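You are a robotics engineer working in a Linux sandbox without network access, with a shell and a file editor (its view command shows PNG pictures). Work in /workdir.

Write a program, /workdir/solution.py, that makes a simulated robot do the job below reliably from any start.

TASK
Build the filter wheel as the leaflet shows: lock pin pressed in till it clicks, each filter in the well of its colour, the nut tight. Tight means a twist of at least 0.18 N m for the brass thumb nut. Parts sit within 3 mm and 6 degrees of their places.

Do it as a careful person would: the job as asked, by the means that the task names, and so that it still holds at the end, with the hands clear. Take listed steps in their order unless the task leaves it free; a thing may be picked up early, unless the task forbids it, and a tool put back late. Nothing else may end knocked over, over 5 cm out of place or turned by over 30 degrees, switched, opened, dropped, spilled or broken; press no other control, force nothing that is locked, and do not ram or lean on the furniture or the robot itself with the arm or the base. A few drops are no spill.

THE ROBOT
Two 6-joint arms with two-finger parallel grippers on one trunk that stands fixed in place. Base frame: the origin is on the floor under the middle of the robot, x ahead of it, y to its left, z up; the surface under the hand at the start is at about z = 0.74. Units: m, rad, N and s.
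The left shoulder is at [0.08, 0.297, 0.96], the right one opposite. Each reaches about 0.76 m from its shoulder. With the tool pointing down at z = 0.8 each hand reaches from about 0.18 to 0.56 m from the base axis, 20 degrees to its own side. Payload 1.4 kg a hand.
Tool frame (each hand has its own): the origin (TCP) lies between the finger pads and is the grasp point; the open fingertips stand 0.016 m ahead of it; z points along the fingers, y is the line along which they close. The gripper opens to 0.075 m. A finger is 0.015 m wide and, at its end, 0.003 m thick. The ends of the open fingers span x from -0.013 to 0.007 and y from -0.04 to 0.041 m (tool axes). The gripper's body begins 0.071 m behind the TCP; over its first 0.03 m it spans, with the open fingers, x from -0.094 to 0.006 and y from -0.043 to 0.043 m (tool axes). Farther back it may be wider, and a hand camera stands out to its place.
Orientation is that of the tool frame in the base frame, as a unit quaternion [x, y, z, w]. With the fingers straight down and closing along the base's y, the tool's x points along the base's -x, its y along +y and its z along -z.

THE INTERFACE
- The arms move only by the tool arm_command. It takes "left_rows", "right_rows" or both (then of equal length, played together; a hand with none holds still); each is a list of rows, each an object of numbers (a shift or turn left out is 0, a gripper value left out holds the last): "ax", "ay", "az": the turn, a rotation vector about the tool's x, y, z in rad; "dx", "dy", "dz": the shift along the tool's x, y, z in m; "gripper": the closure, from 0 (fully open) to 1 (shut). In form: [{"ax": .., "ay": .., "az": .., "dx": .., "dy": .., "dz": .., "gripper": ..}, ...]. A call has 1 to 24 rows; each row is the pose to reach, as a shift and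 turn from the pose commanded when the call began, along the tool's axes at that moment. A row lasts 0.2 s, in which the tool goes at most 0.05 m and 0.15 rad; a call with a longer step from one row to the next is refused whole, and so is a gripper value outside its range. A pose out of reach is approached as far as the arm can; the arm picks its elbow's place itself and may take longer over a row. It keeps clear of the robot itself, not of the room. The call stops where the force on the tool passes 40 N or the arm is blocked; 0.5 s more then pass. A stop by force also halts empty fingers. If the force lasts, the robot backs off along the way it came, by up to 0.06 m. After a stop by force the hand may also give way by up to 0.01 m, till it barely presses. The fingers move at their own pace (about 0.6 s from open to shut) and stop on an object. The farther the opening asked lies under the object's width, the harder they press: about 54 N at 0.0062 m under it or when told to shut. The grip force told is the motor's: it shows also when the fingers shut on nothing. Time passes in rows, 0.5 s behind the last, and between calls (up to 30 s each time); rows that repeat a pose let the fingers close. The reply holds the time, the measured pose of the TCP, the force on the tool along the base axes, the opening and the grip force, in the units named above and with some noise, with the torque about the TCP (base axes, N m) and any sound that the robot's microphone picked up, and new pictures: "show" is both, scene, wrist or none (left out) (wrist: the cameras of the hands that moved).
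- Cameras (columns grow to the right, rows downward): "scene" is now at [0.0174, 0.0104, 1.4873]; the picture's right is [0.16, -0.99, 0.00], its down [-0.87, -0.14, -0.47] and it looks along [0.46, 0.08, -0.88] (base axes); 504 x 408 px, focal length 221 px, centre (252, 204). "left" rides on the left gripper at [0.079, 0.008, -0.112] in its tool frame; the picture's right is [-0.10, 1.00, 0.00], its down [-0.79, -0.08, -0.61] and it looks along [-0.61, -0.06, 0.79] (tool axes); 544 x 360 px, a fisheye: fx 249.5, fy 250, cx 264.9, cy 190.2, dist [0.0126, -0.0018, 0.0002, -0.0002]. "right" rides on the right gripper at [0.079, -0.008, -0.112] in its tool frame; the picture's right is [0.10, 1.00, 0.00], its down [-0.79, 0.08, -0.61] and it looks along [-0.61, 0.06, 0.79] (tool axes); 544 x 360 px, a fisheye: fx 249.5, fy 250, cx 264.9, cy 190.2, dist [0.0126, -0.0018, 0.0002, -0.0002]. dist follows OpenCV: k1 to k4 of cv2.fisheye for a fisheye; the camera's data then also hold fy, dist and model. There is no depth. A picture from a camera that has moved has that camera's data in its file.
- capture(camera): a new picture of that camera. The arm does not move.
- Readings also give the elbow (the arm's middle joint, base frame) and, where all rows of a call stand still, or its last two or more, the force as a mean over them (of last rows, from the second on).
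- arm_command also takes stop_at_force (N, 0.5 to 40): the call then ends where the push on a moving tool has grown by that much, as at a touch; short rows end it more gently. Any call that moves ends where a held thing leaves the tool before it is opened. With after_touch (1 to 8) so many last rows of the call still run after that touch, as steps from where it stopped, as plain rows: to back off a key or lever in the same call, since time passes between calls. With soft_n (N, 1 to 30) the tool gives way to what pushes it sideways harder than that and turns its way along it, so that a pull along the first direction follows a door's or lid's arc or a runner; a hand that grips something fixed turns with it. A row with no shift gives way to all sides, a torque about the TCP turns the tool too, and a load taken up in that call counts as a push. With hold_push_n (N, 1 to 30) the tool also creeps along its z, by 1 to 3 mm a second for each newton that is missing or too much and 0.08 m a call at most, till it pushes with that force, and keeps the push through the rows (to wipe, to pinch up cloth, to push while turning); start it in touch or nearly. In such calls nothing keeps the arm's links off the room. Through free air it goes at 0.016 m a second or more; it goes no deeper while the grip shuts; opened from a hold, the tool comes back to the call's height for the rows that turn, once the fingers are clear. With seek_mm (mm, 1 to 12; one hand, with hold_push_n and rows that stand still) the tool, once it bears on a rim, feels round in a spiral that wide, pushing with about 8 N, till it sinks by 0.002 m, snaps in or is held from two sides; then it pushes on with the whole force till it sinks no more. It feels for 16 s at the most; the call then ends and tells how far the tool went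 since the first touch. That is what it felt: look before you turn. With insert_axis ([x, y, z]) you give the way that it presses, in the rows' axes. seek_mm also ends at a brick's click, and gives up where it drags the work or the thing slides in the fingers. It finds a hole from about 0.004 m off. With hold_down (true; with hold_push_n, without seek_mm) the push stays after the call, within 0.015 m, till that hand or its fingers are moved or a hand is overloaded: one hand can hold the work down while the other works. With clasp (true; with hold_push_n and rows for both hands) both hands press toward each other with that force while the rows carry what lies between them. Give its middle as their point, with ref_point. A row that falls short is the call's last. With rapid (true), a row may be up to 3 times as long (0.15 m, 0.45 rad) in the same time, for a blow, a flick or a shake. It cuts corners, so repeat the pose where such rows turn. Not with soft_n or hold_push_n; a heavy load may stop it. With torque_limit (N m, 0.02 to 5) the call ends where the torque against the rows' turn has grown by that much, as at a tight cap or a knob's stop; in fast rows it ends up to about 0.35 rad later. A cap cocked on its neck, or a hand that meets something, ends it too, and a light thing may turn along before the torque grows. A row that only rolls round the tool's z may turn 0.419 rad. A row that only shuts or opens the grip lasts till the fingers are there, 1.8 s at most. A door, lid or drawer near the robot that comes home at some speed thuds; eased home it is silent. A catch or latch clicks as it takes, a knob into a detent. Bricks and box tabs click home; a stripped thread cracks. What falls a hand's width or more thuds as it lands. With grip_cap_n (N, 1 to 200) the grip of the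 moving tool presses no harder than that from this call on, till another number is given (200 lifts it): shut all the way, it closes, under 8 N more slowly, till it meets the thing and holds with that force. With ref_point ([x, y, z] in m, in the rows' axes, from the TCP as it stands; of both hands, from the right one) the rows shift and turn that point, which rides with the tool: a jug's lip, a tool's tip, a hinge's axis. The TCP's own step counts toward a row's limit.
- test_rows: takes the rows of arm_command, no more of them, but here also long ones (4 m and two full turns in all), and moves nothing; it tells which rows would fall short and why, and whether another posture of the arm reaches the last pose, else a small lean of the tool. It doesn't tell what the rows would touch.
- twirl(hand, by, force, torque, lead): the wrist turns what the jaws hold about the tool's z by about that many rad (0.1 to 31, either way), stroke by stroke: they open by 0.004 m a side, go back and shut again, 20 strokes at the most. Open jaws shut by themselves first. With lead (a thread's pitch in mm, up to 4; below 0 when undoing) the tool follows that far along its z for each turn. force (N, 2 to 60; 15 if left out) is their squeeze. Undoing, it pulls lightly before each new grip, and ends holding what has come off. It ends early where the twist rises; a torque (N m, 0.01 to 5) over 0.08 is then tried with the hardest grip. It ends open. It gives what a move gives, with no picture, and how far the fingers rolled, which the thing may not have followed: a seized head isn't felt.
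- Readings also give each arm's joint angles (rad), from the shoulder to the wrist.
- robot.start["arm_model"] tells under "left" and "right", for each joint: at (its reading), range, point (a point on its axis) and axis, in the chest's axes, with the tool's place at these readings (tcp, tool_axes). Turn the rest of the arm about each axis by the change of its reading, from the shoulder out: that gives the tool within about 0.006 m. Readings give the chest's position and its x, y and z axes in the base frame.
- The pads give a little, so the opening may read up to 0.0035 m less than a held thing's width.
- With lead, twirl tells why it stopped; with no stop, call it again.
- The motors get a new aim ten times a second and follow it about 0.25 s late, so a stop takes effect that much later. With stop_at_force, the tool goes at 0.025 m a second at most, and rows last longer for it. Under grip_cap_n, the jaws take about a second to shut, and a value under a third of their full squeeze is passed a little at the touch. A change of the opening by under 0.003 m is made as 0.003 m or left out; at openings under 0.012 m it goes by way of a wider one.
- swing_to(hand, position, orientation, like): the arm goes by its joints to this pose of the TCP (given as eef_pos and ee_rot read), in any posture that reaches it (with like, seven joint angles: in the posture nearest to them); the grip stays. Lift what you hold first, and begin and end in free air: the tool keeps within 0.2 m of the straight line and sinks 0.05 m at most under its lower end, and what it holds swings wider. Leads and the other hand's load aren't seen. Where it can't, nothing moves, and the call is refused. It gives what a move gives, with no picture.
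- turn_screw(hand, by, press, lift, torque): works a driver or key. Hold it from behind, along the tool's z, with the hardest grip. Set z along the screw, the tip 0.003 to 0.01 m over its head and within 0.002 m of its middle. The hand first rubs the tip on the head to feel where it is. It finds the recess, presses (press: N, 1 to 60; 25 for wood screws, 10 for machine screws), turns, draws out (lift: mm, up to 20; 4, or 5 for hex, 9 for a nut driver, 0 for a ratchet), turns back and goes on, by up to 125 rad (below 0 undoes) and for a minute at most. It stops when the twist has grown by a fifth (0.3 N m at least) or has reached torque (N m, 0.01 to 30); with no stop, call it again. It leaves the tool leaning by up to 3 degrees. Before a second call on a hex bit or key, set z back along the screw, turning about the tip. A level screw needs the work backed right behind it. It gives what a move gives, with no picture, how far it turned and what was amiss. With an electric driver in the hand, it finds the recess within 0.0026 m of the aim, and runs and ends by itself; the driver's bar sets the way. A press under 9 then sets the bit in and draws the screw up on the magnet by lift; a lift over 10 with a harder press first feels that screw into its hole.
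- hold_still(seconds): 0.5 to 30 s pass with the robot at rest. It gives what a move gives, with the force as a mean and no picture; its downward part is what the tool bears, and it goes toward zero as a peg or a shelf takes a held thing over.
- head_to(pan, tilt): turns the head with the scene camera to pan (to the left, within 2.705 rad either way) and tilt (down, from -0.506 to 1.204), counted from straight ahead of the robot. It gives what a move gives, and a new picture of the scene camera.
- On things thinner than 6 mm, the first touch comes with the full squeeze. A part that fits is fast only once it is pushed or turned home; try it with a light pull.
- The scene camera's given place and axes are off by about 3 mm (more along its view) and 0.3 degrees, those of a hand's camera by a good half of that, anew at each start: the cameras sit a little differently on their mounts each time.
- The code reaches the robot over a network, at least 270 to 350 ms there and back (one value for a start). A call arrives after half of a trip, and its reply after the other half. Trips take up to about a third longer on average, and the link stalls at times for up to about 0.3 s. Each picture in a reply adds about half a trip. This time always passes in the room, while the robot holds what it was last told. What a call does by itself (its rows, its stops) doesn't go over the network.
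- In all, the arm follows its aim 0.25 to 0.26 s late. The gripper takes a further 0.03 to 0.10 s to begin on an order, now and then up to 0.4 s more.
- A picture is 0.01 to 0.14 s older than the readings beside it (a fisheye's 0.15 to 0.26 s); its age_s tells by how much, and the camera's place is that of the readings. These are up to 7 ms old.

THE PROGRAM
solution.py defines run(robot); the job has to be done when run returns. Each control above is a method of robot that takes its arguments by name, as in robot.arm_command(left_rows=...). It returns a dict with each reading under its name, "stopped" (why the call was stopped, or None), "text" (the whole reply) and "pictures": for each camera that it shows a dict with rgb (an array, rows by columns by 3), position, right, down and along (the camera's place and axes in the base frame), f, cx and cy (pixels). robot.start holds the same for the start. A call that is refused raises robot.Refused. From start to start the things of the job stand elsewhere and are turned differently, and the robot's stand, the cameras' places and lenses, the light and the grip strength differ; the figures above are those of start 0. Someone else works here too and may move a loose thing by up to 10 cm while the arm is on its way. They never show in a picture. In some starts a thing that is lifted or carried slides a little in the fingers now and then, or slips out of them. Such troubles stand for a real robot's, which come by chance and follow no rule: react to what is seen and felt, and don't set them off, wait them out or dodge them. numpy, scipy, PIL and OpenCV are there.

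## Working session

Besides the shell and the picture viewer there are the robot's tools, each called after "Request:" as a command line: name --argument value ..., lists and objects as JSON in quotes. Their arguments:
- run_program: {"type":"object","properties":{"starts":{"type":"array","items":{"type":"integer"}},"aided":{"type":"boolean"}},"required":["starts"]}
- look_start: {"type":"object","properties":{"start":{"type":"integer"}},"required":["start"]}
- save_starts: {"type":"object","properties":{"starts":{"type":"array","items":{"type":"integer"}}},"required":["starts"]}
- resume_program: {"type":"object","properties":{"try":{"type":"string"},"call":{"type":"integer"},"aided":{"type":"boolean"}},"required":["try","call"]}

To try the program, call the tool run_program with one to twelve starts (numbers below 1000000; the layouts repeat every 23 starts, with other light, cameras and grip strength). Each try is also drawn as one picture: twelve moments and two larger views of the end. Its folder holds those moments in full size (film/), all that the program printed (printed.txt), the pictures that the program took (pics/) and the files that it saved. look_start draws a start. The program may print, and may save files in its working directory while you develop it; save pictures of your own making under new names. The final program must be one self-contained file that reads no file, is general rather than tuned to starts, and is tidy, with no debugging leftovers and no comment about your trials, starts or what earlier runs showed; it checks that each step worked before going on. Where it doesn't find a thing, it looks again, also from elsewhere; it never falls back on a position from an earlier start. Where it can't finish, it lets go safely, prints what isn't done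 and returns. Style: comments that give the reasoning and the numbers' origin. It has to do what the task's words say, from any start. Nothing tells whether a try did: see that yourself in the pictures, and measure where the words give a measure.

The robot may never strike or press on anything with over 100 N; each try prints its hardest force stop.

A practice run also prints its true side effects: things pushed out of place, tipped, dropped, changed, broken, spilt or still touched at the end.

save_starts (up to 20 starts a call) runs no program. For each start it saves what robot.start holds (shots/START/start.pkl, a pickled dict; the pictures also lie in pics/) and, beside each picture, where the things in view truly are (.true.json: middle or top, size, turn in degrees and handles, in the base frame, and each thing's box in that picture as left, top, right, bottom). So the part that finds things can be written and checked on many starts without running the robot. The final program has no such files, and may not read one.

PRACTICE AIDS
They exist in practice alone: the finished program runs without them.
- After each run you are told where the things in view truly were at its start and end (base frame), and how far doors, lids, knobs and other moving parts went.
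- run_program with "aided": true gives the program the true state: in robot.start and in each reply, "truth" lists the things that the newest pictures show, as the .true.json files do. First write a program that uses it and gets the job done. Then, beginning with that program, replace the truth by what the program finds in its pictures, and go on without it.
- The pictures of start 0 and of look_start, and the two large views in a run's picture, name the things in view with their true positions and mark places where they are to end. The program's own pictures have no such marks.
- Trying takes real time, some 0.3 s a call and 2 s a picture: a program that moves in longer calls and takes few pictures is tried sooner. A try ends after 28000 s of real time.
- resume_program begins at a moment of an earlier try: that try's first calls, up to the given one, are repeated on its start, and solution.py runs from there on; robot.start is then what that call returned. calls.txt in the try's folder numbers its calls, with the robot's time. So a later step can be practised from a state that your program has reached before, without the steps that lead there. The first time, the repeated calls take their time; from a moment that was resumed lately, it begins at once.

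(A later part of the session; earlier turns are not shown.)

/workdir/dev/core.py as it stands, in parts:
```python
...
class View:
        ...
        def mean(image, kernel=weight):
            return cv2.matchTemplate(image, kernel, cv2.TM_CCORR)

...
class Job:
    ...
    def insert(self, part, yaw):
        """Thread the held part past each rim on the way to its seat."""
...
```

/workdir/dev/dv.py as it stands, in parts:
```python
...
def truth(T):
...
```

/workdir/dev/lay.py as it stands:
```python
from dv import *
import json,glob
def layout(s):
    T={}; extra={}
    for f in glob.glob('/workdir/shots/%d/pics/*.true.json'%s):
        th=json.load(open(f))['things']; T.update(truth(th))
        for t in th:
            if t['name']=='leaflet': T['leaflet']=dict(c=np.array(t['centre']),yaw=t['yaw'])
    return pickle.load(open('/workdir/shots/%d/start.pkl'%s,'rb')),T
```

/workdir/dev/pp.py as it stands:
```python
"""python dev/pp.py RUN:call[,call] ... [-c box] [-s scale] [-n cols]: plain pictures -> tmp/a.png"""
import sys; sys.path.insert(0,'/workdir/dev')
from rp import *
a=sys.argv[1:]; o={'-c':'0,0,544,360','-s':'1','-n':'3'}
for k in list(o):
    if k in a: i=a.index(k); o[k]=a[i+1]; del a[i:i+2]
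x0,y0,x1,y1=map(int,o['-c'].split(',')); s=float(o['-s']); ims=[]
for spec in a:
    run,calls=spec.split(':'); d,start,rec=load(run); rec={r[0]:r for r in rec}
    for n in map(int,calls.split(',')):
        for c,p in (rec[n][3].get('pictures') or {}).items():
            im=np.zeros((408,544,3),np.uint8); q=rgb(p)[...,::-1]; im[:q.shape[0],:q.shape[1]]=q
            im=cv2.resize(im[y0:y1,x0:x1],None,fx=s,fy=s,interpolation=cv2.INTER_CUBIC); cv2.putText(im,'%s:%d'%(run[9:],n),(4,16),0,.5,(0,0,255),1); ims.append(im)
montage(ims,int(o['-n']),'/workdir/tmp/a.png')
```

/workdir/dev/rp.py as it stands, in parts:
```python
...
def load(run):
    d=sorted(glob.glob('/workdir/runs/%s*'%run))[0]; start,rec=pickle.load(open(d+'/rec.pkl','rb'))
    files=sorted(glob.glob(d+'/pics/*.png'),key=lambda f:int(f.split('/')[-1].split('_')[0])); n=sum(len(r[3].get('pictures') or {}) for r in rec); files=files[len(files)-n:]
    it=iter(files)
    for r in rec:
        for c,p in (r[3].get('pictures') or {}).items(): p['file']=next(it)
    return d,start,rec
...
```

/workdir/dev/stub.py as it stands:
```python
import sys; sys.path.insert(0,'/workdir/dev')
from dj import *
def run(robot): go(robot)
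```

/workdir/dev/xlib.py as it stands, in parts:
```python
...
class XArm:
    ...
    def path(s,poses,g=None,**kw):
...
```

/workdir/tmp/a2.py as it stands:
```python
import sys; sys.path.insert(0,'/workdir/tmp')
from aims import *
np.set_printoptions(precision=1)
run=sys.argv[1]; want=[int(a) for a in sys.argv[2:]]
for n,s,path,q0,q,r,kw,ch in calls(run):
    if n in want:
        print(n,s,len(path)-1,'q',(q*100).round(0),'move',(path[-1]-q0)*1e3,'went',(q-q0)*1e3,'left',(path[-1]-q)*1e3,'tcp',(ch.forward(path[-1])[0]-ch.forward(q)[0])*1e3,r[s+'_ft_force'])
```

```bash
cd /workdir; cp dev/stub.py solution.py; python - <<'EOF'
import pickle,numpy as np
np.set_printoptions(precision=1,suppress=True,linewidth=200)
O=[(st,*o) for st in (3,14,2) for o in pickle.load(open('runs/033_start%d/out.pkl'%st,'rb'))]
names=list(dict.fromkeys(o[3] for o in O))
for post in ((0.52,20),(0.52,45),(0.38,10)):
    print(post)
    for n in names:
        S=[o for o in O if o[1:3]==post and o[3]==n]; D=np.array([o[6] for o in S])*1e3; J=np.array([o[5] for o in S])*1e3
        D0=D.copy()
        for st in (3,14,2):
            for s in ('left','right'):
                m=np.array([o[0]==st and o[4]==s for o in S]); D0[m]-=D[m].mean(0)
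        print('  %-6s rms'%n,np.sqrt((D**2).mean(0)),'max xy %.1f'%np.hypot(D[:,0],D[:,1]).max(),'mean',D.mean(0),'debiased',np.sqrt((D0**2).mean(0)*7/6),'joints',np.sqrt((J**2).mean(0)),J.mean(0))
for st in (3,14,2):
    for s in ('left','right'):
        print(st,s,*[np.mean([o[5] for o in O if o[0]==st and o[4]==s and o[1:3]==post and o[3] in('g3','g4','g3n20')],0)*1e3 for post in ((0.52,20),(0.52,45),(0.38,10))])
EOF
```

```text
(0.52, 20)
  g2     rms [0.5 0.6 1.7] max xy 2.0 mean [ 0.2 -0.3 -0.4] debiased [0.5 0.6 1.7] joints [1.5 3.6 6.  4.6 1.5 1.6] [-0.2  0.8  0.2 -1.2 -0.3  0.1]
  g3     rms [0.5 0.5 1.2] max xy 1.6 mean [ 0.2 -0.3 -0.2] debiased [0.4 0.5 1.1] joints [1.1 3.5 6.1 4.7 1.4 1.7] [ 0.1  0.3  0.6 -1.6 -0.3  0.1]
  g4     rms [0.5 0.5 1.3] max xy 1.4 mean [ 0.2 -0.3 -0.3] debiased [0.4 0.4 1.3] joints [1.1 3.  5.6 4.6 1.4 1.7] [-0.2 -0.1  1.4 -2.1 -0.6 -0.3]
  g3n20  rms [0.5 0.4 1.2] max xy 1.3 mean [ 0.3 -0.3 -0.2] debiased [0.4 0.3 1.2] joints [0.9 3.2 5.9 4.2 1.4 1.5] [-0.1  0.9 -0.8 -0.6 -0.5  0. ]
  slow   rms [0.5 0.5 1.4] max xy 1.3 mean [ 0.2 -0.2  0.3] debiased [0.5 0.4 1.2] joints [1.  3.8 7.  5.  1.9 1.6] [-0.1 -0.6  0.  -0.6 -0.6  0.2]
  plain  rms [0.7 0.6 2.3] max xy 2.6 mean [ 0.2 -0.4 -1.7] debiased [0.6 0.4 1.6] joints [1.2 3.5 7.9 7.4 1.7 1.5] [-0.2  1.3  4.5 -6.  -0.9 -0.3]
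  dith   rms [0.7 0.6 1.6] max xy 1.7 mean [ 0.1 -0.4 -0.8] debiased [0.7 0.4 1.5] joints [1.1 3.4 7.7 5.1 1.4 1.8] [ 0.1  1.7 -0.1 -1.  -0.5  0. ]
  dith2  rms [0.8 0.7 1.5] max xy 2.2 mean [ 0.4 -0.2 -0.2] debiased [0.6 0.7 1.5] joints [1.4 4.3 7.6 4.7 1.3 1.7] [-0.3  1.5 -1.7 -0.6 -0.2  0.5]
(0.52, 45)
  g2     rms [0.7 0.5 0.7] max xy 1.9 mean [ 0.4 -0.3  0.2] debiased [0.6 0.4 0.7] joints [1.4 1.6 3.2 3.7 2.2 1.8] [-0.   0.1  0.3 -2.4 -0.2  0. ]
  g3     rms [0.6 0.4 0.6] max xy 1.2 mean [ 0.3 -0.1 -0.1] debiased [0.4 0.4 0.6] joints [1.2 1.6 2.6 4.1 2.4 1.7] [-0.2  0.6  0.4 -2.5 -0.4  0.3]
  g4     rms [0.6 0.5 0.6] max xy 1.6 mean [ 0.3 -0.2 -0. ] debiased [0.5 0.4 0.7] joints [1.2 1.7 3.3 4.2 2.2 1.5] [ 0.2  0.3  0.8 -2.8  0.1 -0.1]
  g3n20  rms [0.6 0.5 0.6] max xy 1.5 mean [ 0.4 -0.3  0.1] debiased [0.5 0.4 0.6] joints [1.2 1.7 3.3 4.2 2.5 1.8] [-0.2  0.4  0.  -2.4 -0.4 -1.1]
  slow   rms [0.7 0.5 0.8] max xy 1.9 mean [ 0.5 -0.2  0.2] debiased [0.5 0.4 0.8] joints [1.2 1.8 3.2 4.4 2.2 1.6] [ 0.   0.1  0.5 -3.  -0.4 -0.4]
  plain  rms [0.6 0.7 4.3] max xy 2.2 mean [-0.5 -0.1 -4.2] debiased [0.3 0.7 0.5] joints [ 1.7  6.8  7.3 11.   2.9  1.6] [  0.1   6.6   6.4 -10.2  -0.2   0.1]
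  dith   rms [0.6 0.8 2.4] max xy 2.2 mean [-0.3 -0.4 -2.3] debiased [0.4 0.7 0.7] joints [1.8 3.7 5.1 6.7 2.9 2.1] [-0.   3.2  4.1 -6.  -0.   0.1]
  dith2  rms [0.7 0.6 1.2] max xy 1.9 mean [ 0.3 -0.1 -0.9] debiased [0.6 0.6 0.7] joints [1.6 3.2 3.9 5.1 2.7 1.6] [ 0.   2.3  0.7 -3.3  0.   0.6]
(0.38, 10)
  g2     rms [0.6 0.5 0.8] max xy 1.6 mean [ 0.4 -0.  -0.6] debiased [0.5 0.5 0.5] joints [1.5 2.7 4.1 5.2 1.5 1.9] [-0.2  0.3  2.1 -4.4 -0.7  0.1]
  g3     rms [0.7 0.4 0.7] max xy 1.6 mean [ 0.5 -0.  -0.5] debiased [0.5 0.4 0.4] joints [1.2 2.5 3.2 4.3 1.  1.6] [-0.2  0.9  0.8 -3.5 -0.2  0.1]
  g4     rms [0.7 0.4 0.7] max xy 1.4 mean [ 0.5 -0.  -0.5] debiased [0.5 0.4 0.4] joints [1.1 2.2 3.2 4.6 1.2 1.5] [-0.2  0.5  1.4 -4.  -0.5 -0.3]
  g3n20  rms [0.7 0.3 0.7] max xy 1.7 mean [ 0.5 -0.1 -0.6] debiased [0.4 0.3 0.5] joints [0.9 2.6 2.8 4.1 1.  1.6] [-0.3  1.4  0.4 -3.2 -0.4 -0.4]
  slow   rms [0.6 0.4 0.6] max xy 1.6 mean [ 0.3 -0.  -0.4] debiased [0.5 0.4 0.4] joints [1.1 2.2 3.2 3.4 1.7 1.9] [-0.1  0.8  0.6 -2.2  0.   0.4]
  plain  rms [0.8 0.5 3.6] max xy 2.0 mean [-0.6 -0.1 -3.5] debiased [0.4 0.5 0.5] joints [1.5 5.2 8.2 9.6 1.3 1.7] [-0.6  4.8  7.5 -9.2 -0.7 -0.1]
  dith   rms [0.6 0.4 2.3] max xy 1.7 mean [-0.3  0.1 -2.2] debiased [0.4 0.4 0.7] joints [1.2 3.7 5.4 6.4 1.2 1.8] [-0.3  3.1  4.5 -5.7 -0.6  0.3]
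  dith2  rms [0.6 0.6 1.2] max xy 1.8 mean [ 0.3 -0.  -1.1] debiased [0.5 0.5 0.6] joints [1.5 3.3 3.  4.2 1.6 1.8] [-0.3  2.3  1.1 -3.6 -0.1  0.2]
3 left [ 0.6  1.5 -3.7  1.4 -0.3  1.2] [ 0.   0.7 -0.  -1.9 -0.7  0.3] [ 0.2  1.6 -0.4 -2.7  0.1  0.3]
3 right [-0.7 -0.4  1.7 -1.7 -0.3 -0.4] [-0.3  0.1  1.2 -2.8  0.5 -1.2] [-0.1  0.6  1.2 -3.8 -0.2  0.3]
14 left [ 0.2  2.  -0.7 -2.2 -0.5 -0.2] [ 0.3  1.6 -1.4 -2.3 -0.2 -0.1] [-0.2  2.3 -0.5 -3.7 -0.6 -0.6]
14 right [-0.8  0.4  0.5 -1.8 -0.7 -0.8] [-0.9  0.6 -0.3 -2.  -1.8 -0.4] [-0.9  1.2  0.8 -3.9 -0.5 -0.5]
2 left [ 0.6 -0.3 -0.4 -0.6 -0.3  0.3] [ 0.4  0.3  0.3 -2.7 -0.   0.4] [-0.1  1.   0.6 -2.8 -0.2 -0.3]
2 right [-0.4 -1.2  4.9 -3.7 -0.7 -0.4] [-0.1 -0.8  2.7 -3.9  0.7 -0.7] [-0.4 -1.   3.5 -4.5 -0.7 -0.5]
```

```bash
cd /workdir && ./L 032_start14 -a | awk '/STEP blue/{c++} c==1||c==2' | cut -c1-170 | head -36; echo; ./L 032_start14 | grep -E -A3 'SLIDE' | grep -E 'SLIDE|slid' | cut -c1-130 | tail -12; ./L 032_start14 | grep -B8 -A6 'that is the' | cut -c1-150; ./L 032_start3 | grep -A60 'STEP nut' | grep -v 'nut #.*twist 0.[01]' | cut -c1-150 | head -40
```

```text
STEP blue #239 err [ 5.  4. -4.]
 SLIDE left [0.01 0.04 0.  ] {'c': array([ 0.67, -0.  ,  0.75]), 'yaw': -174.0, 'tilt': 0, 'z': [0.74, 0.756]}
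  #240  left=5 t 808.0 F [-0.5, 0.8, -0.6] open 0.0418 0.0  
  #241  left=24 t 813.7 F [-7.2, 1.5, -0.7] open 0.0598 0.1  
  #242  left=8 t 816.1 F [-1.4, 0.1, 0.3] open 0.0598 0.1  
  #243  left=6 t 818.5 F [0.1, -0.5, -0.3] open 0.0598 0.1  
  #244  left=4 t 821.0 F [-1.0, 0.8, 0.4] open 0.0 39.3  
  #245  left=24 t 826.8 F [2.5, -1.1, 3.1] open 0.0 38.3  
  #246  left=2 t 828.0 F [-0.7, -0.1, 4.7] open 0.0 38.8  
  #247  left=11 t 831.3 F [2.1, -2.0, 2.8] open 0.0 39.1  
  #248  left=8 t 833.8 F [0.0, 0.9, -0.9] open 0.0 38.7  
  #249  left=6 t 836.2 F [-1.0, -0.8, -1.4] open 0.0598 0.0  
  slid [ 5.2  2.8 -4. ] {'c': array([0.67, 0.  , 0.75]), 'yaw': -176.0, 'tilt': 0, 'z': [0.74, 0.756]}
STEP blue #249 err [ 5.  3. -4.]
 SLIDE left [0.01 0.04 0.  ] {'c': array([0.67, 0.  , 0.75]), 'yaw': -176.0, 'tilt': 0, 'z': [0.74, 0.756]}
  #250  left=8 t 845.0 F [0.4, -0.4, 0.8] open 0.0598 0.1  
  #251  left=24 t 850.7 F [-3.3, 1.0, 0.7] open 0.0598 0.1  
  #252  left=6 t 852.7 F [1.1, -0.6, 0.1] open 0.0598 0.0  
  #253  left=8 t 855.2 F [-0.2, 0.8, 0.0] open 0.0598 0.2  
  #254  left=6 t 857.8 F [-0.5, -0.1, 0.8] open 0.0598 0.1  
  #255  left=4 t 860.3 F [-1.9, -0.1, -0.1] open 0.0 41.8  
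  #256  left=24 t 866.0 F [1.4, -0.4, 3.0] open 0.0 41.7  
  #257  left=1 t 867.0 F [1.4, -0.2, 3.9] open 0.0 41.7  
  #258  left=11 t 870.4 F [-2.5, -0.8, 1.5] open 0.0 41.7  
  #259  left=8 t 872.8 F [-1.8, -0.3, -0.3] open 0.0 41.5  
  #260  left=6 t 875.3 F [1.0, -0.4, -0.1] open 0.0598 0.2  
  slid [ 4.5  3.7 -4. ] {'c': array([0.67, 0.  , 0.75]), 'yaw': -176.0, 'tilt': 0, 'z': [0.74, 0.756]}

 SLIDE left [0.01 0.04 0.  ] {'c': array([0.67, 0.  , 0.75]), 'yaw': -177.0, 'tilt': 0, 'z': [0.74, 0.756]}
  slid [ 4.8  3.6 -3.8] {'c': array([0.67, 0.  , 0.75]), 'yaw': -176.0, 'tilt': 0, 'z': [0.74, 0.756]}
 SLIDE left [0.01 0.04 0.  ] {'c': array([0.67, 0.  , 0.75]), 'yaw': -176.0, 'tilt': 0, 'z': [0.74, 0.756]}
  slid [ 5.   3.8 -3.8] {'c': array([0.67, 0.  , 0.75]), 'yaw': -176.0, 'tilt': 0, 'z': [0.74, 0.756]}
 SLIDE left [0.01 0.04 0.  ] {'c': array([0.67, 0.  , 0.75]), 'yaw': -176.0, 'tilt': 0, 'z': [0.74, 0.756]}
  slid [ 4.2  3.8 -3.8] {'c': array([ 0.67, -0.  ,  0.75]), 'yaw': -176.0, 'tilt': 0, 'z': [0.74, 0.756]}
 SLIDE right [ 0.01 -0.04  0.  ] {'c': array([ 0.67, -0.  ,  0.75]), 'yaw': -176.0, 'tilt': 0, 'z': [0.74, 0.756]}
  slid [ 4.4  4.3 -3.7] {'c': array([ 0.67, -0.03,  0.75]), 'yaw': -176.0, 'tilt': 0, 'z': [0.74, 0.756]}
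 SLIDE right [ 0.01 -0.07  0.  ] {'c': array([ 0.67, -0.03,  0.75]), 'yaw': -176.0, 'tilt': 0, 'z': [0.74, 0.756]}
  slid [ 3.5  4.3 -3.8] {'c': array([ 0.68, -0.08,  0.75]), 'yaw': -175.0, 'tilt': 0, 'z': [0.74, 0.756]}
 SLIDE right [ 0.01 -0.04  0.  ] {'c': array([ 0.64, -0.06,  0.75]), 'yaw': 95.0, 'tilt': 0, 'z': [0.74, 0.756]}
  slid [ 4.7  4.3 -4. ] {'c': array([ 0.64, -0.08,  0.75]), 'yaw': 95.0, 'tilt': 0, 'z': [0.74, 0.756]}
  above #15 bel [-0.7 -0.7 56.2] t0 true [-0. -1. 56.] t1 agr 0.75 lamp 0.82
  lower #16 bel [-0.4 -0.  39.3] t1 true [ 0.  0. 40.] t1 agr 0.76 lamp 0.81
  above #16 bel [-0.4 -0.  39.3] t1 true [ 0.  0. 40.] t1 agr 0.76 lamp 0.81
  lower #17 bel [-0.2  0.1 -0.3] t0 true [0. 0. 0.] t1 agr 0.58 lamp 0.77
  seated collar True 0.67 #20 bel [-0.5 -0.2 -0.5] t0 true [0. 0. 0.] t0 agr 0.68 lamp 0.79
STEP diffuser #20 err [ -49. -456.   -1.]
 grip right merit 2.1 tilt 0>0 to [ 0.46 -0.01  0.78]
  confirm #25 diffuser 0.57 [ -49.8 -458.1   -1.5]
>> Setback: that is the washer, not the diffuser
RECOVER #25 that is the washer, not the diffuser
STEP diffuser #29 err [ 5.  3. -1.]
 grip left merit 2.1 tilt 0>0 to [ 0.46 -0.01  0.78]
  held #35 lean 20 open 34.3 agr 0.36 err [ 4.3  3.8 -2.2] tilt 0 true 0
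  above #40 bel [ 0.9 -1.5 12.8] t0 true [ 1. -1. 13.] t1 agr 0.58 lamp 0.78
  lower #41 bel [-0.5 -1.2 -0.2] t0 true [-0.  0.  0.] t1 agr 0.71 lamp 0.78
  seated diffuser True 0.34 #44 bel [-0.3 -0.8 -0.6] t0 true [-0.  0.  0.] t0 agr 0.90 lamp 0.81
STEP nut #582 err [-1.  2. -5.]
 grip right merit 1.9 tilt 0>0 to [0.53 0.07 0.85]
  held #589 lean 50 open 26.9 agr 0.61 err [-0.9  2.9 -4.3] tilt 1 true 0
  above #593 bel [-2.1 -1.5  9.3] t0 true [-3.2 -1.5  9. ] t1 agr 0.64 lamp 0.81
  lower #594 bel [0.2 0.1 0.2] t1 true [ 0.   0.2 -0. ] t0 agr 0.61 lamp 0.80
  nut #594 twist -0.03 z 97.8 true [0.843, 0.858]
  seated nut True 0.75 #597 bel [ 0.1 -0.  -0.1] t0 true [ 0.   0.2 -0. ] t0 agr 0.76 lamp 0.85
STEP nut #597 err [-2.  2. -5.]
>> Setback: the nut is not where it was
RECOVER #611 the nut is not where it was
 LOCATE nut {'c': array([0.53, 0.07, 0.85]), 'yaw': 174.0, 'tilt': 0, 'z': [0.842, 0.857]}
 located [-1.6  2.1 -5.6] tilt 1 {'c': array([0.53, 0.07, 0.85]), 'yaw': 174.0, 'tilt': 0, 'z': [0.842, 0.857]}
STEP nut #617 err [-2.  2. -6.]
  nut #695 twist -0.04 z 94.1 true [0.839, 0.854]
  nut #761 twist 0.38 z 91.9 true [0.837, 0.852]
  seated keeper True 0.53 #767 bel [-0.5 -0.5 -0.3] t1 true [-1.1 -0.7 -0. ] t0 agr 0.85 lamp 0.84
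  seated washer True 0.39 #767 bel [ 0.2  0.1 -0.7] t1 true [-1.   0.3 -0. ] t0 agr 0.89 lamp 0.84
  seated nut True 0.82 #767 bel [-0.2 -0.2 -5.8] t0 true [ 0.   0.2 -6. ] t0 agr 0.89 lamp 0.84
END ok done 13 calls 769 real 5090 | tur [0.1 0.2 0. ] t0 pin [-0.5  0.1  1.5] t0 pur [ 0.  -0.2 -0.2] t0 blu [-0.5  0.1 -0.2] t0 gre [-0.6 -0.4 -0.2]
  #258  right=23 t 949.8 F [1.0, 1.0, 0.3] open 0.0129 60.1  heard: snap
  #755  left=24 torque_limit=0.2 t 2671.5 F [-1.4, 1.2, 0.5] open 0.0269 59.9 STOP stopped in row 21 (left hand): the torque grew by the amount asked;
```

```bash
cd /workdir && python dev/pp.py 032_start14:243,246,249 032_start3:426,429,438 -c 60,0,480,330 -s 1 -n 3; ./L 032_start3 -a | grep -E '^  #(42[4-9]|43[0-9]|60[0-9]|61[01]) ' | cut -c1-120; python tmp/a2.py 032_start14 245 246 247 256 257 258 | cut -c1-250
```

```text
  #424  right=5 t 1514.6 F [-0.4, -1.3, 0.0] open 0.0605 0.0  
  #425  right=8 t 1517.0 F [0.8, -0.6, 0.5] open 0.0605 0.0  
  #426  right=6 t 1519.3 F [-0.7, -0.7, 1.1] open 0.0605 0.0  
  #427  right=4 t 1521.7 F [-0.5, -0.4, 0.4] open 0.0 46.0  
  #428  right=24 t 1527.4 F [-0.4, 0.0, 4.1] open 0.0 45.9  
  #429  right=2 t 1528.7 F [0.6, 0.9, 5.1] open 0.0 45.8  
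  #430  right=11 t 1532.0 F [3.7, -0.2, 1.6] open 0.0 45.7  
  #431  right=9 t 1534.7 F [1.6, 0.2, -0.1] open 0.0 46.6  
  #432  right=6 t 1537.2 F [1.0, -0.3, 0.0] open 0.0598 0.1  
  #433  right=8 t 1542.0 F [0.1, 0.4, -0.5] open 0.0598 0.0  
  #434  right=6 t 1544.1 F [-3.2, 0.5, -0.1] open 0.0598 0.1  
  #435  right=8 t 1546.6 F [-0.5, 0.1, -0.2] open 0.0598 0.0  
  #436  right=6 t 1549.1 F [-2.4, -0.1, -0.2] open 0.0598 0.0  
  #437  right=4 t 1551.5 F [1.6, -1.2, 0.9] open 0.0 40.7  
  #438  right=24 t 1557.3 F [2.7, 1.8, 3.8] open 0.0 40.7  
  #439  right=2 t 1558.6 F [-0.7, 1.0, 3.4] open 0.0 40.6  
  #600  right=6 t 2120.7 F [3.0, -1.8, 1.1] open 0.0377 0.0  
  #601  left=24 t 2126.5 F [-5.3, 4.4, -1.6] open 0.0384 0.0  
  #602  left=2 t 2127.8 F [0.9, -1.2, 1.0] open 0.0384 0.0  
  #603  left=7 t 2130.1 F [1.2, -1.1, 0.8] open 0.0384 0.0  
  #604  left=17 t 2135.0 F [-0.8, 0.8, -0.5] open 0.0384 0.1  
  #605  left=4 t 2137.5 F [-1.5, -0.1, 0.2] open 0.0269 59.7  
  #606  left=24 torque_limit=0.2 t 2143.2 F [-3.0, 1.1, -2.6] open 0.0265 60.2  
  #607  left=4 t 2145.0 F [1.4, -0.9, 0.3] open 0.0265 60.5  
  #608  left=4 t 2146.9 F [0.5, -0.5, -0.2] open 0.0377 0.1  
  #609  left=24 t 2152.5 F [-2.6, 1.5, -1.2] open 0.0377 0.1  
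  #610  left=15 t 2156.4 F [1.4, -0.4, -0.3] open 0.0377 0.1  
  #611  left=13 t 2160.5 F [1.3, -0.5, 0.2] open 0.0377 0.1  
245 left 24 q [ 36. 130.  89.  21. 150. 151.] move [ -1.9  97.8   0.7  24.1  14.6 -15.2] went [ -1.9  54.6   0.3 -37.9   4.   -4. ] left [  0.1  43.2   0.3  62.   10.5 -11.3] tcp [-19.    8.9 -37.7] [2.5, -1.1, 3.1]
246 left 2 q [ 36. 130.  89.  21. 150. 151.] move [  0.1  43.2   0.3  62.   10.5 -11.3] went [ 0.9 -0.1  1.2 -1.1 -0.8  1.2] left [ -0.8  43.3  -0.9  63.1  11.3 -12.4] tcp [-18.6   9.5 -37.5] [-0.7, -0.1, 4.7]
247 left 11 q [ 30. 129.  94.  20. 145. 146.] move [-69.5  10.9  65.   28.9 -33.6 -66.4] went [-59.4 -11.   55.3 -10.4 -45.6 -50.6] left [-10.1  21.8   9.7  39.2  12.  -15.8] tcp [-11.3  12.3 -23.9] [2.1, -2.0, 2.8]
256 left 24 q [ 42. 132.  78.  24. 127. -77.] move [ 2.  88.3 19.1  5.2  5.2  6. ] went [  3.5  45.8  22.8 -67.5   2.6  -0.4] left [-1.5 42.5 -3.8 72.7  2.6  6.4] tcp [-20.1  10.3 -36.2] [1.4, -0.4, 3.0]
257 left 1 q [ 42. 132.  78.  23. 127. -77.] move [-1.5 42.5 -3.8 72.7  2.6  6.4] went [ 0.   0.2 -0.  -0.2  0.   0. ] left [-1.5 42.3 -3.7 72.9  2.6  6.4] tcp [-20.1  10.3 -36.1] [1.4, -0.2, 3.9]
258 left 11 q [ 36. 129.  87.  22. 121. -82.] move [-72.   -9.8  98.3  35.2 -46.6 -43.8] went [-58.7 -23.   86.6 -15.3 -61.5 -45.6] left [-13.3  13.2  11.8  50.5  14.9   1.7] tcp [-11.1  15.9 -19.9] [-2.5, -0.8, 1.5]
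```

View /workdir/tmp/a.png

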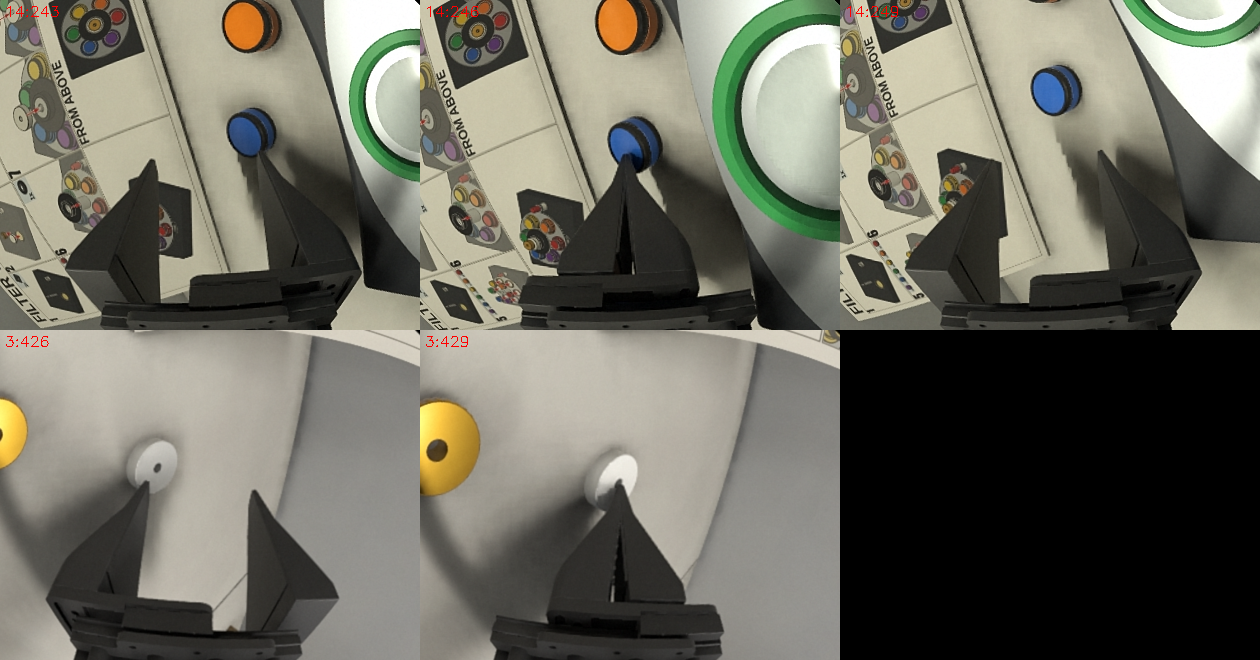

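```bash
cd /workdir && cat > tmp/s2.py <<'EOF'
import sys; sys.path.insert(0,'/workdir/dev')
from rp import *
for run in ('032_start14','032_start3'):
    d,start,rec=load(run); T={}; last=None
    for n,name,kw,r in rec:
        T.update(truth(r.get('truth') or []))
        if name!='arm_command': continue
        s='left' if 'left_rows' in kw else 'right'
        if r[s+'_opening']<.001 and r.get('pictures'):
            R=Rotation.from_quat(r[s+'_ee_rot']).as_matrix(); p=np.array(r[s+'_eef_pos'])
            nm=min(T,key=lambda k:np.linalg.norm(T[k]['c']-p)); last=(n,s,nm,T[nm]['c'].copy(),R[2].round(2),p)
        elif last and r.get('pictures'):
            print(run,*last[:3],'up in tool',last[4],'moved',((T[last[2]]['c']-last[3])*1e3).round(),'hand',((np.array(r[s+'_eef_pos'])-last[5])*1e3).round()); last=None
EOF
python tmp/s2.py; cat tmp/t5.py
```

```text
032_start14 246 left blue up in tool [ 0.01 -0.68 -0.73] moved [-1.  4.  0.] hand [-2. 34. 25.]
032_start14 257 left blue up in tool [-0.66  0.36 -0.66] moved [ 0. -3.  0.] hand [-4. 33. 21.]
032_start14 267 left blue up in tool [-0.66  0.36 -0.66] moved [0. 1. 0.] hand [-3. 34. 21.]
032_start14 277 left blue up in tool [-0.66  0.36 -0.66] moved [0. 1. 0.] hand [-3. 33. 24.]
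032_start14 287 left blue up in tool [-0.66  0.36 -0.66] moved [0. 0. 0.] hand [-2. 34. 22.]
032_start14 297 left blue up in tool [-0.66  0.36 -0.66] moved [0. 0. 0.] hand [-3. 34. 20.]
032_start14 307 left blue up in tool [-0.66  0.36 -0.66] moved [0. 0. 0.] hand [-4. 33. 20.]
032_start14 317 left blue up in tool [-0.66  0.36 -0.66] moved [0. 0. 0.] hand [-3. 35. 22.]
032_start14 327 left blue up in tool [-0.66  0.35 -0.66] moved [0. 0. 0.] hand [-3. 34. 23.]
032_start14 337 left blue up in tool [-0.66  0.36 -0.66] moved [-1. -6.  0.] hand [-5. 29. 23.]
032_start14 350 right blue up in tool [-0.03  0.63 -0.77] moved [  3. -26.   0.] hand [  5. -28.  35.]
032_start14 360 right blue up in tool [-0.04  0.57 -0.82] moved [  9. -52.   0.] hand [ 11. -54.  37.]
032_start14 419 right orange up in tool [-0.04  0.42 -0.91] moved [  4. -21.   0.] hand [  5. -24.  35.]
032_start3 429 right washer up in tool [ 0.02  0.75 -0.66] moved [-2.  0.  0.] hand [-38.  -5.  28.]
032_start3 439 right washer up in tool [ 0.02  0.69 -0.72] moved [-33.  -5.   0.] hand [-34.  -3.  41.]
032_start3 480 right washer up in tool [ 0.02  0.63 -0.78] moved [-35.  -6.   0.] hand [-37.  -4.  37.]
import sys; sys.path.insert(0,'/workdir/dev')
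from lay import *
for s in map(int,sys.argv[1:]):
    st,T=layout(s); W=World(st); arms=[Arm(None,W,k) for k in('left','right')]
    lay_truth(W,{k:v for k,v in T.items() if k!='leaflet'})
    edge=min(v['c'][0] for v in T.values())-.01; W.lay(W.parts["floor"],np.array([edge,0,0]),0)
    out=[]; t0=time.time(); lamp=W.parts['lamp']
    for n in SEATS:
        part=W.parts[n]; txt=''
        if n not in T: out.append(n+':?'); part.put(lamp,SEATS[n][0],np.eye(3),np.zeros(6)); part.known=True; continue
        goal=Rest(lamp.point(SEATS[n][0]+waist(n)),0,YAWS,waist(n)[2]-GRIPS[n].clear,14*(n=='pin'))
        ln=lambda r,y: np.arcsin(tool_pose(leg.hold,r.middle,axis_of(y,r.tilt),y)[1][:,2]@polar(1,y))/DEG
        for k in range(4):
            leg=Planner(arms,part).route(goal)
            if leg is None:
                txt+='NONE'; sl=Planner(arms,part).slide(goal)
                if sl is None: break
                txt+='[slide]'; part.p=part.p+sl[2]; continue
            txt+='%s%.0f%s%s'%(leg.arm.side[0],ln(leg.start,leg.start_yaw)+1e-3,'' if leg.start.tilt==leg.end.tilt else '/%.0f'%ln(leg.end,leg.end_yaw),'(%.1f)'%leg.merit if leg.merit<1.5 else '')
            if leg.end is goal: break
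            txt+='>'; R=rot(leg.end_yaw*EZ)@rot(-leg.end.tilt*EY); part.put(None,leg.end.middle-R@waist(n),R,np.zeros(6))
        part.put(lamp,SEATS[n][0],np.eye(3),np.zeros(6))
        if n=='pin':
            g=goal._replace(push=35); leg=Planner(arms,part).leg([g],[g],3); txt+='+'+('NOPRESS' if leg is None else '%s%.0f'%(leg.arm.side[0],ln(g,leg.start_yaw)+1e-3))
        if n in('nut','turret'): a,h,lo,hi=Planner(arms,part).sweep(goal); txt+='~%s%.0f:%.0f'%(a.side[0],np.arccos(-h[1][2])/DEG,(hi-lo)/DEG)
        out.append(n[0]+':'+txt)
    print(s,'%.0fs'%(time.time()-t0),' '.join(out),flush=True)
```

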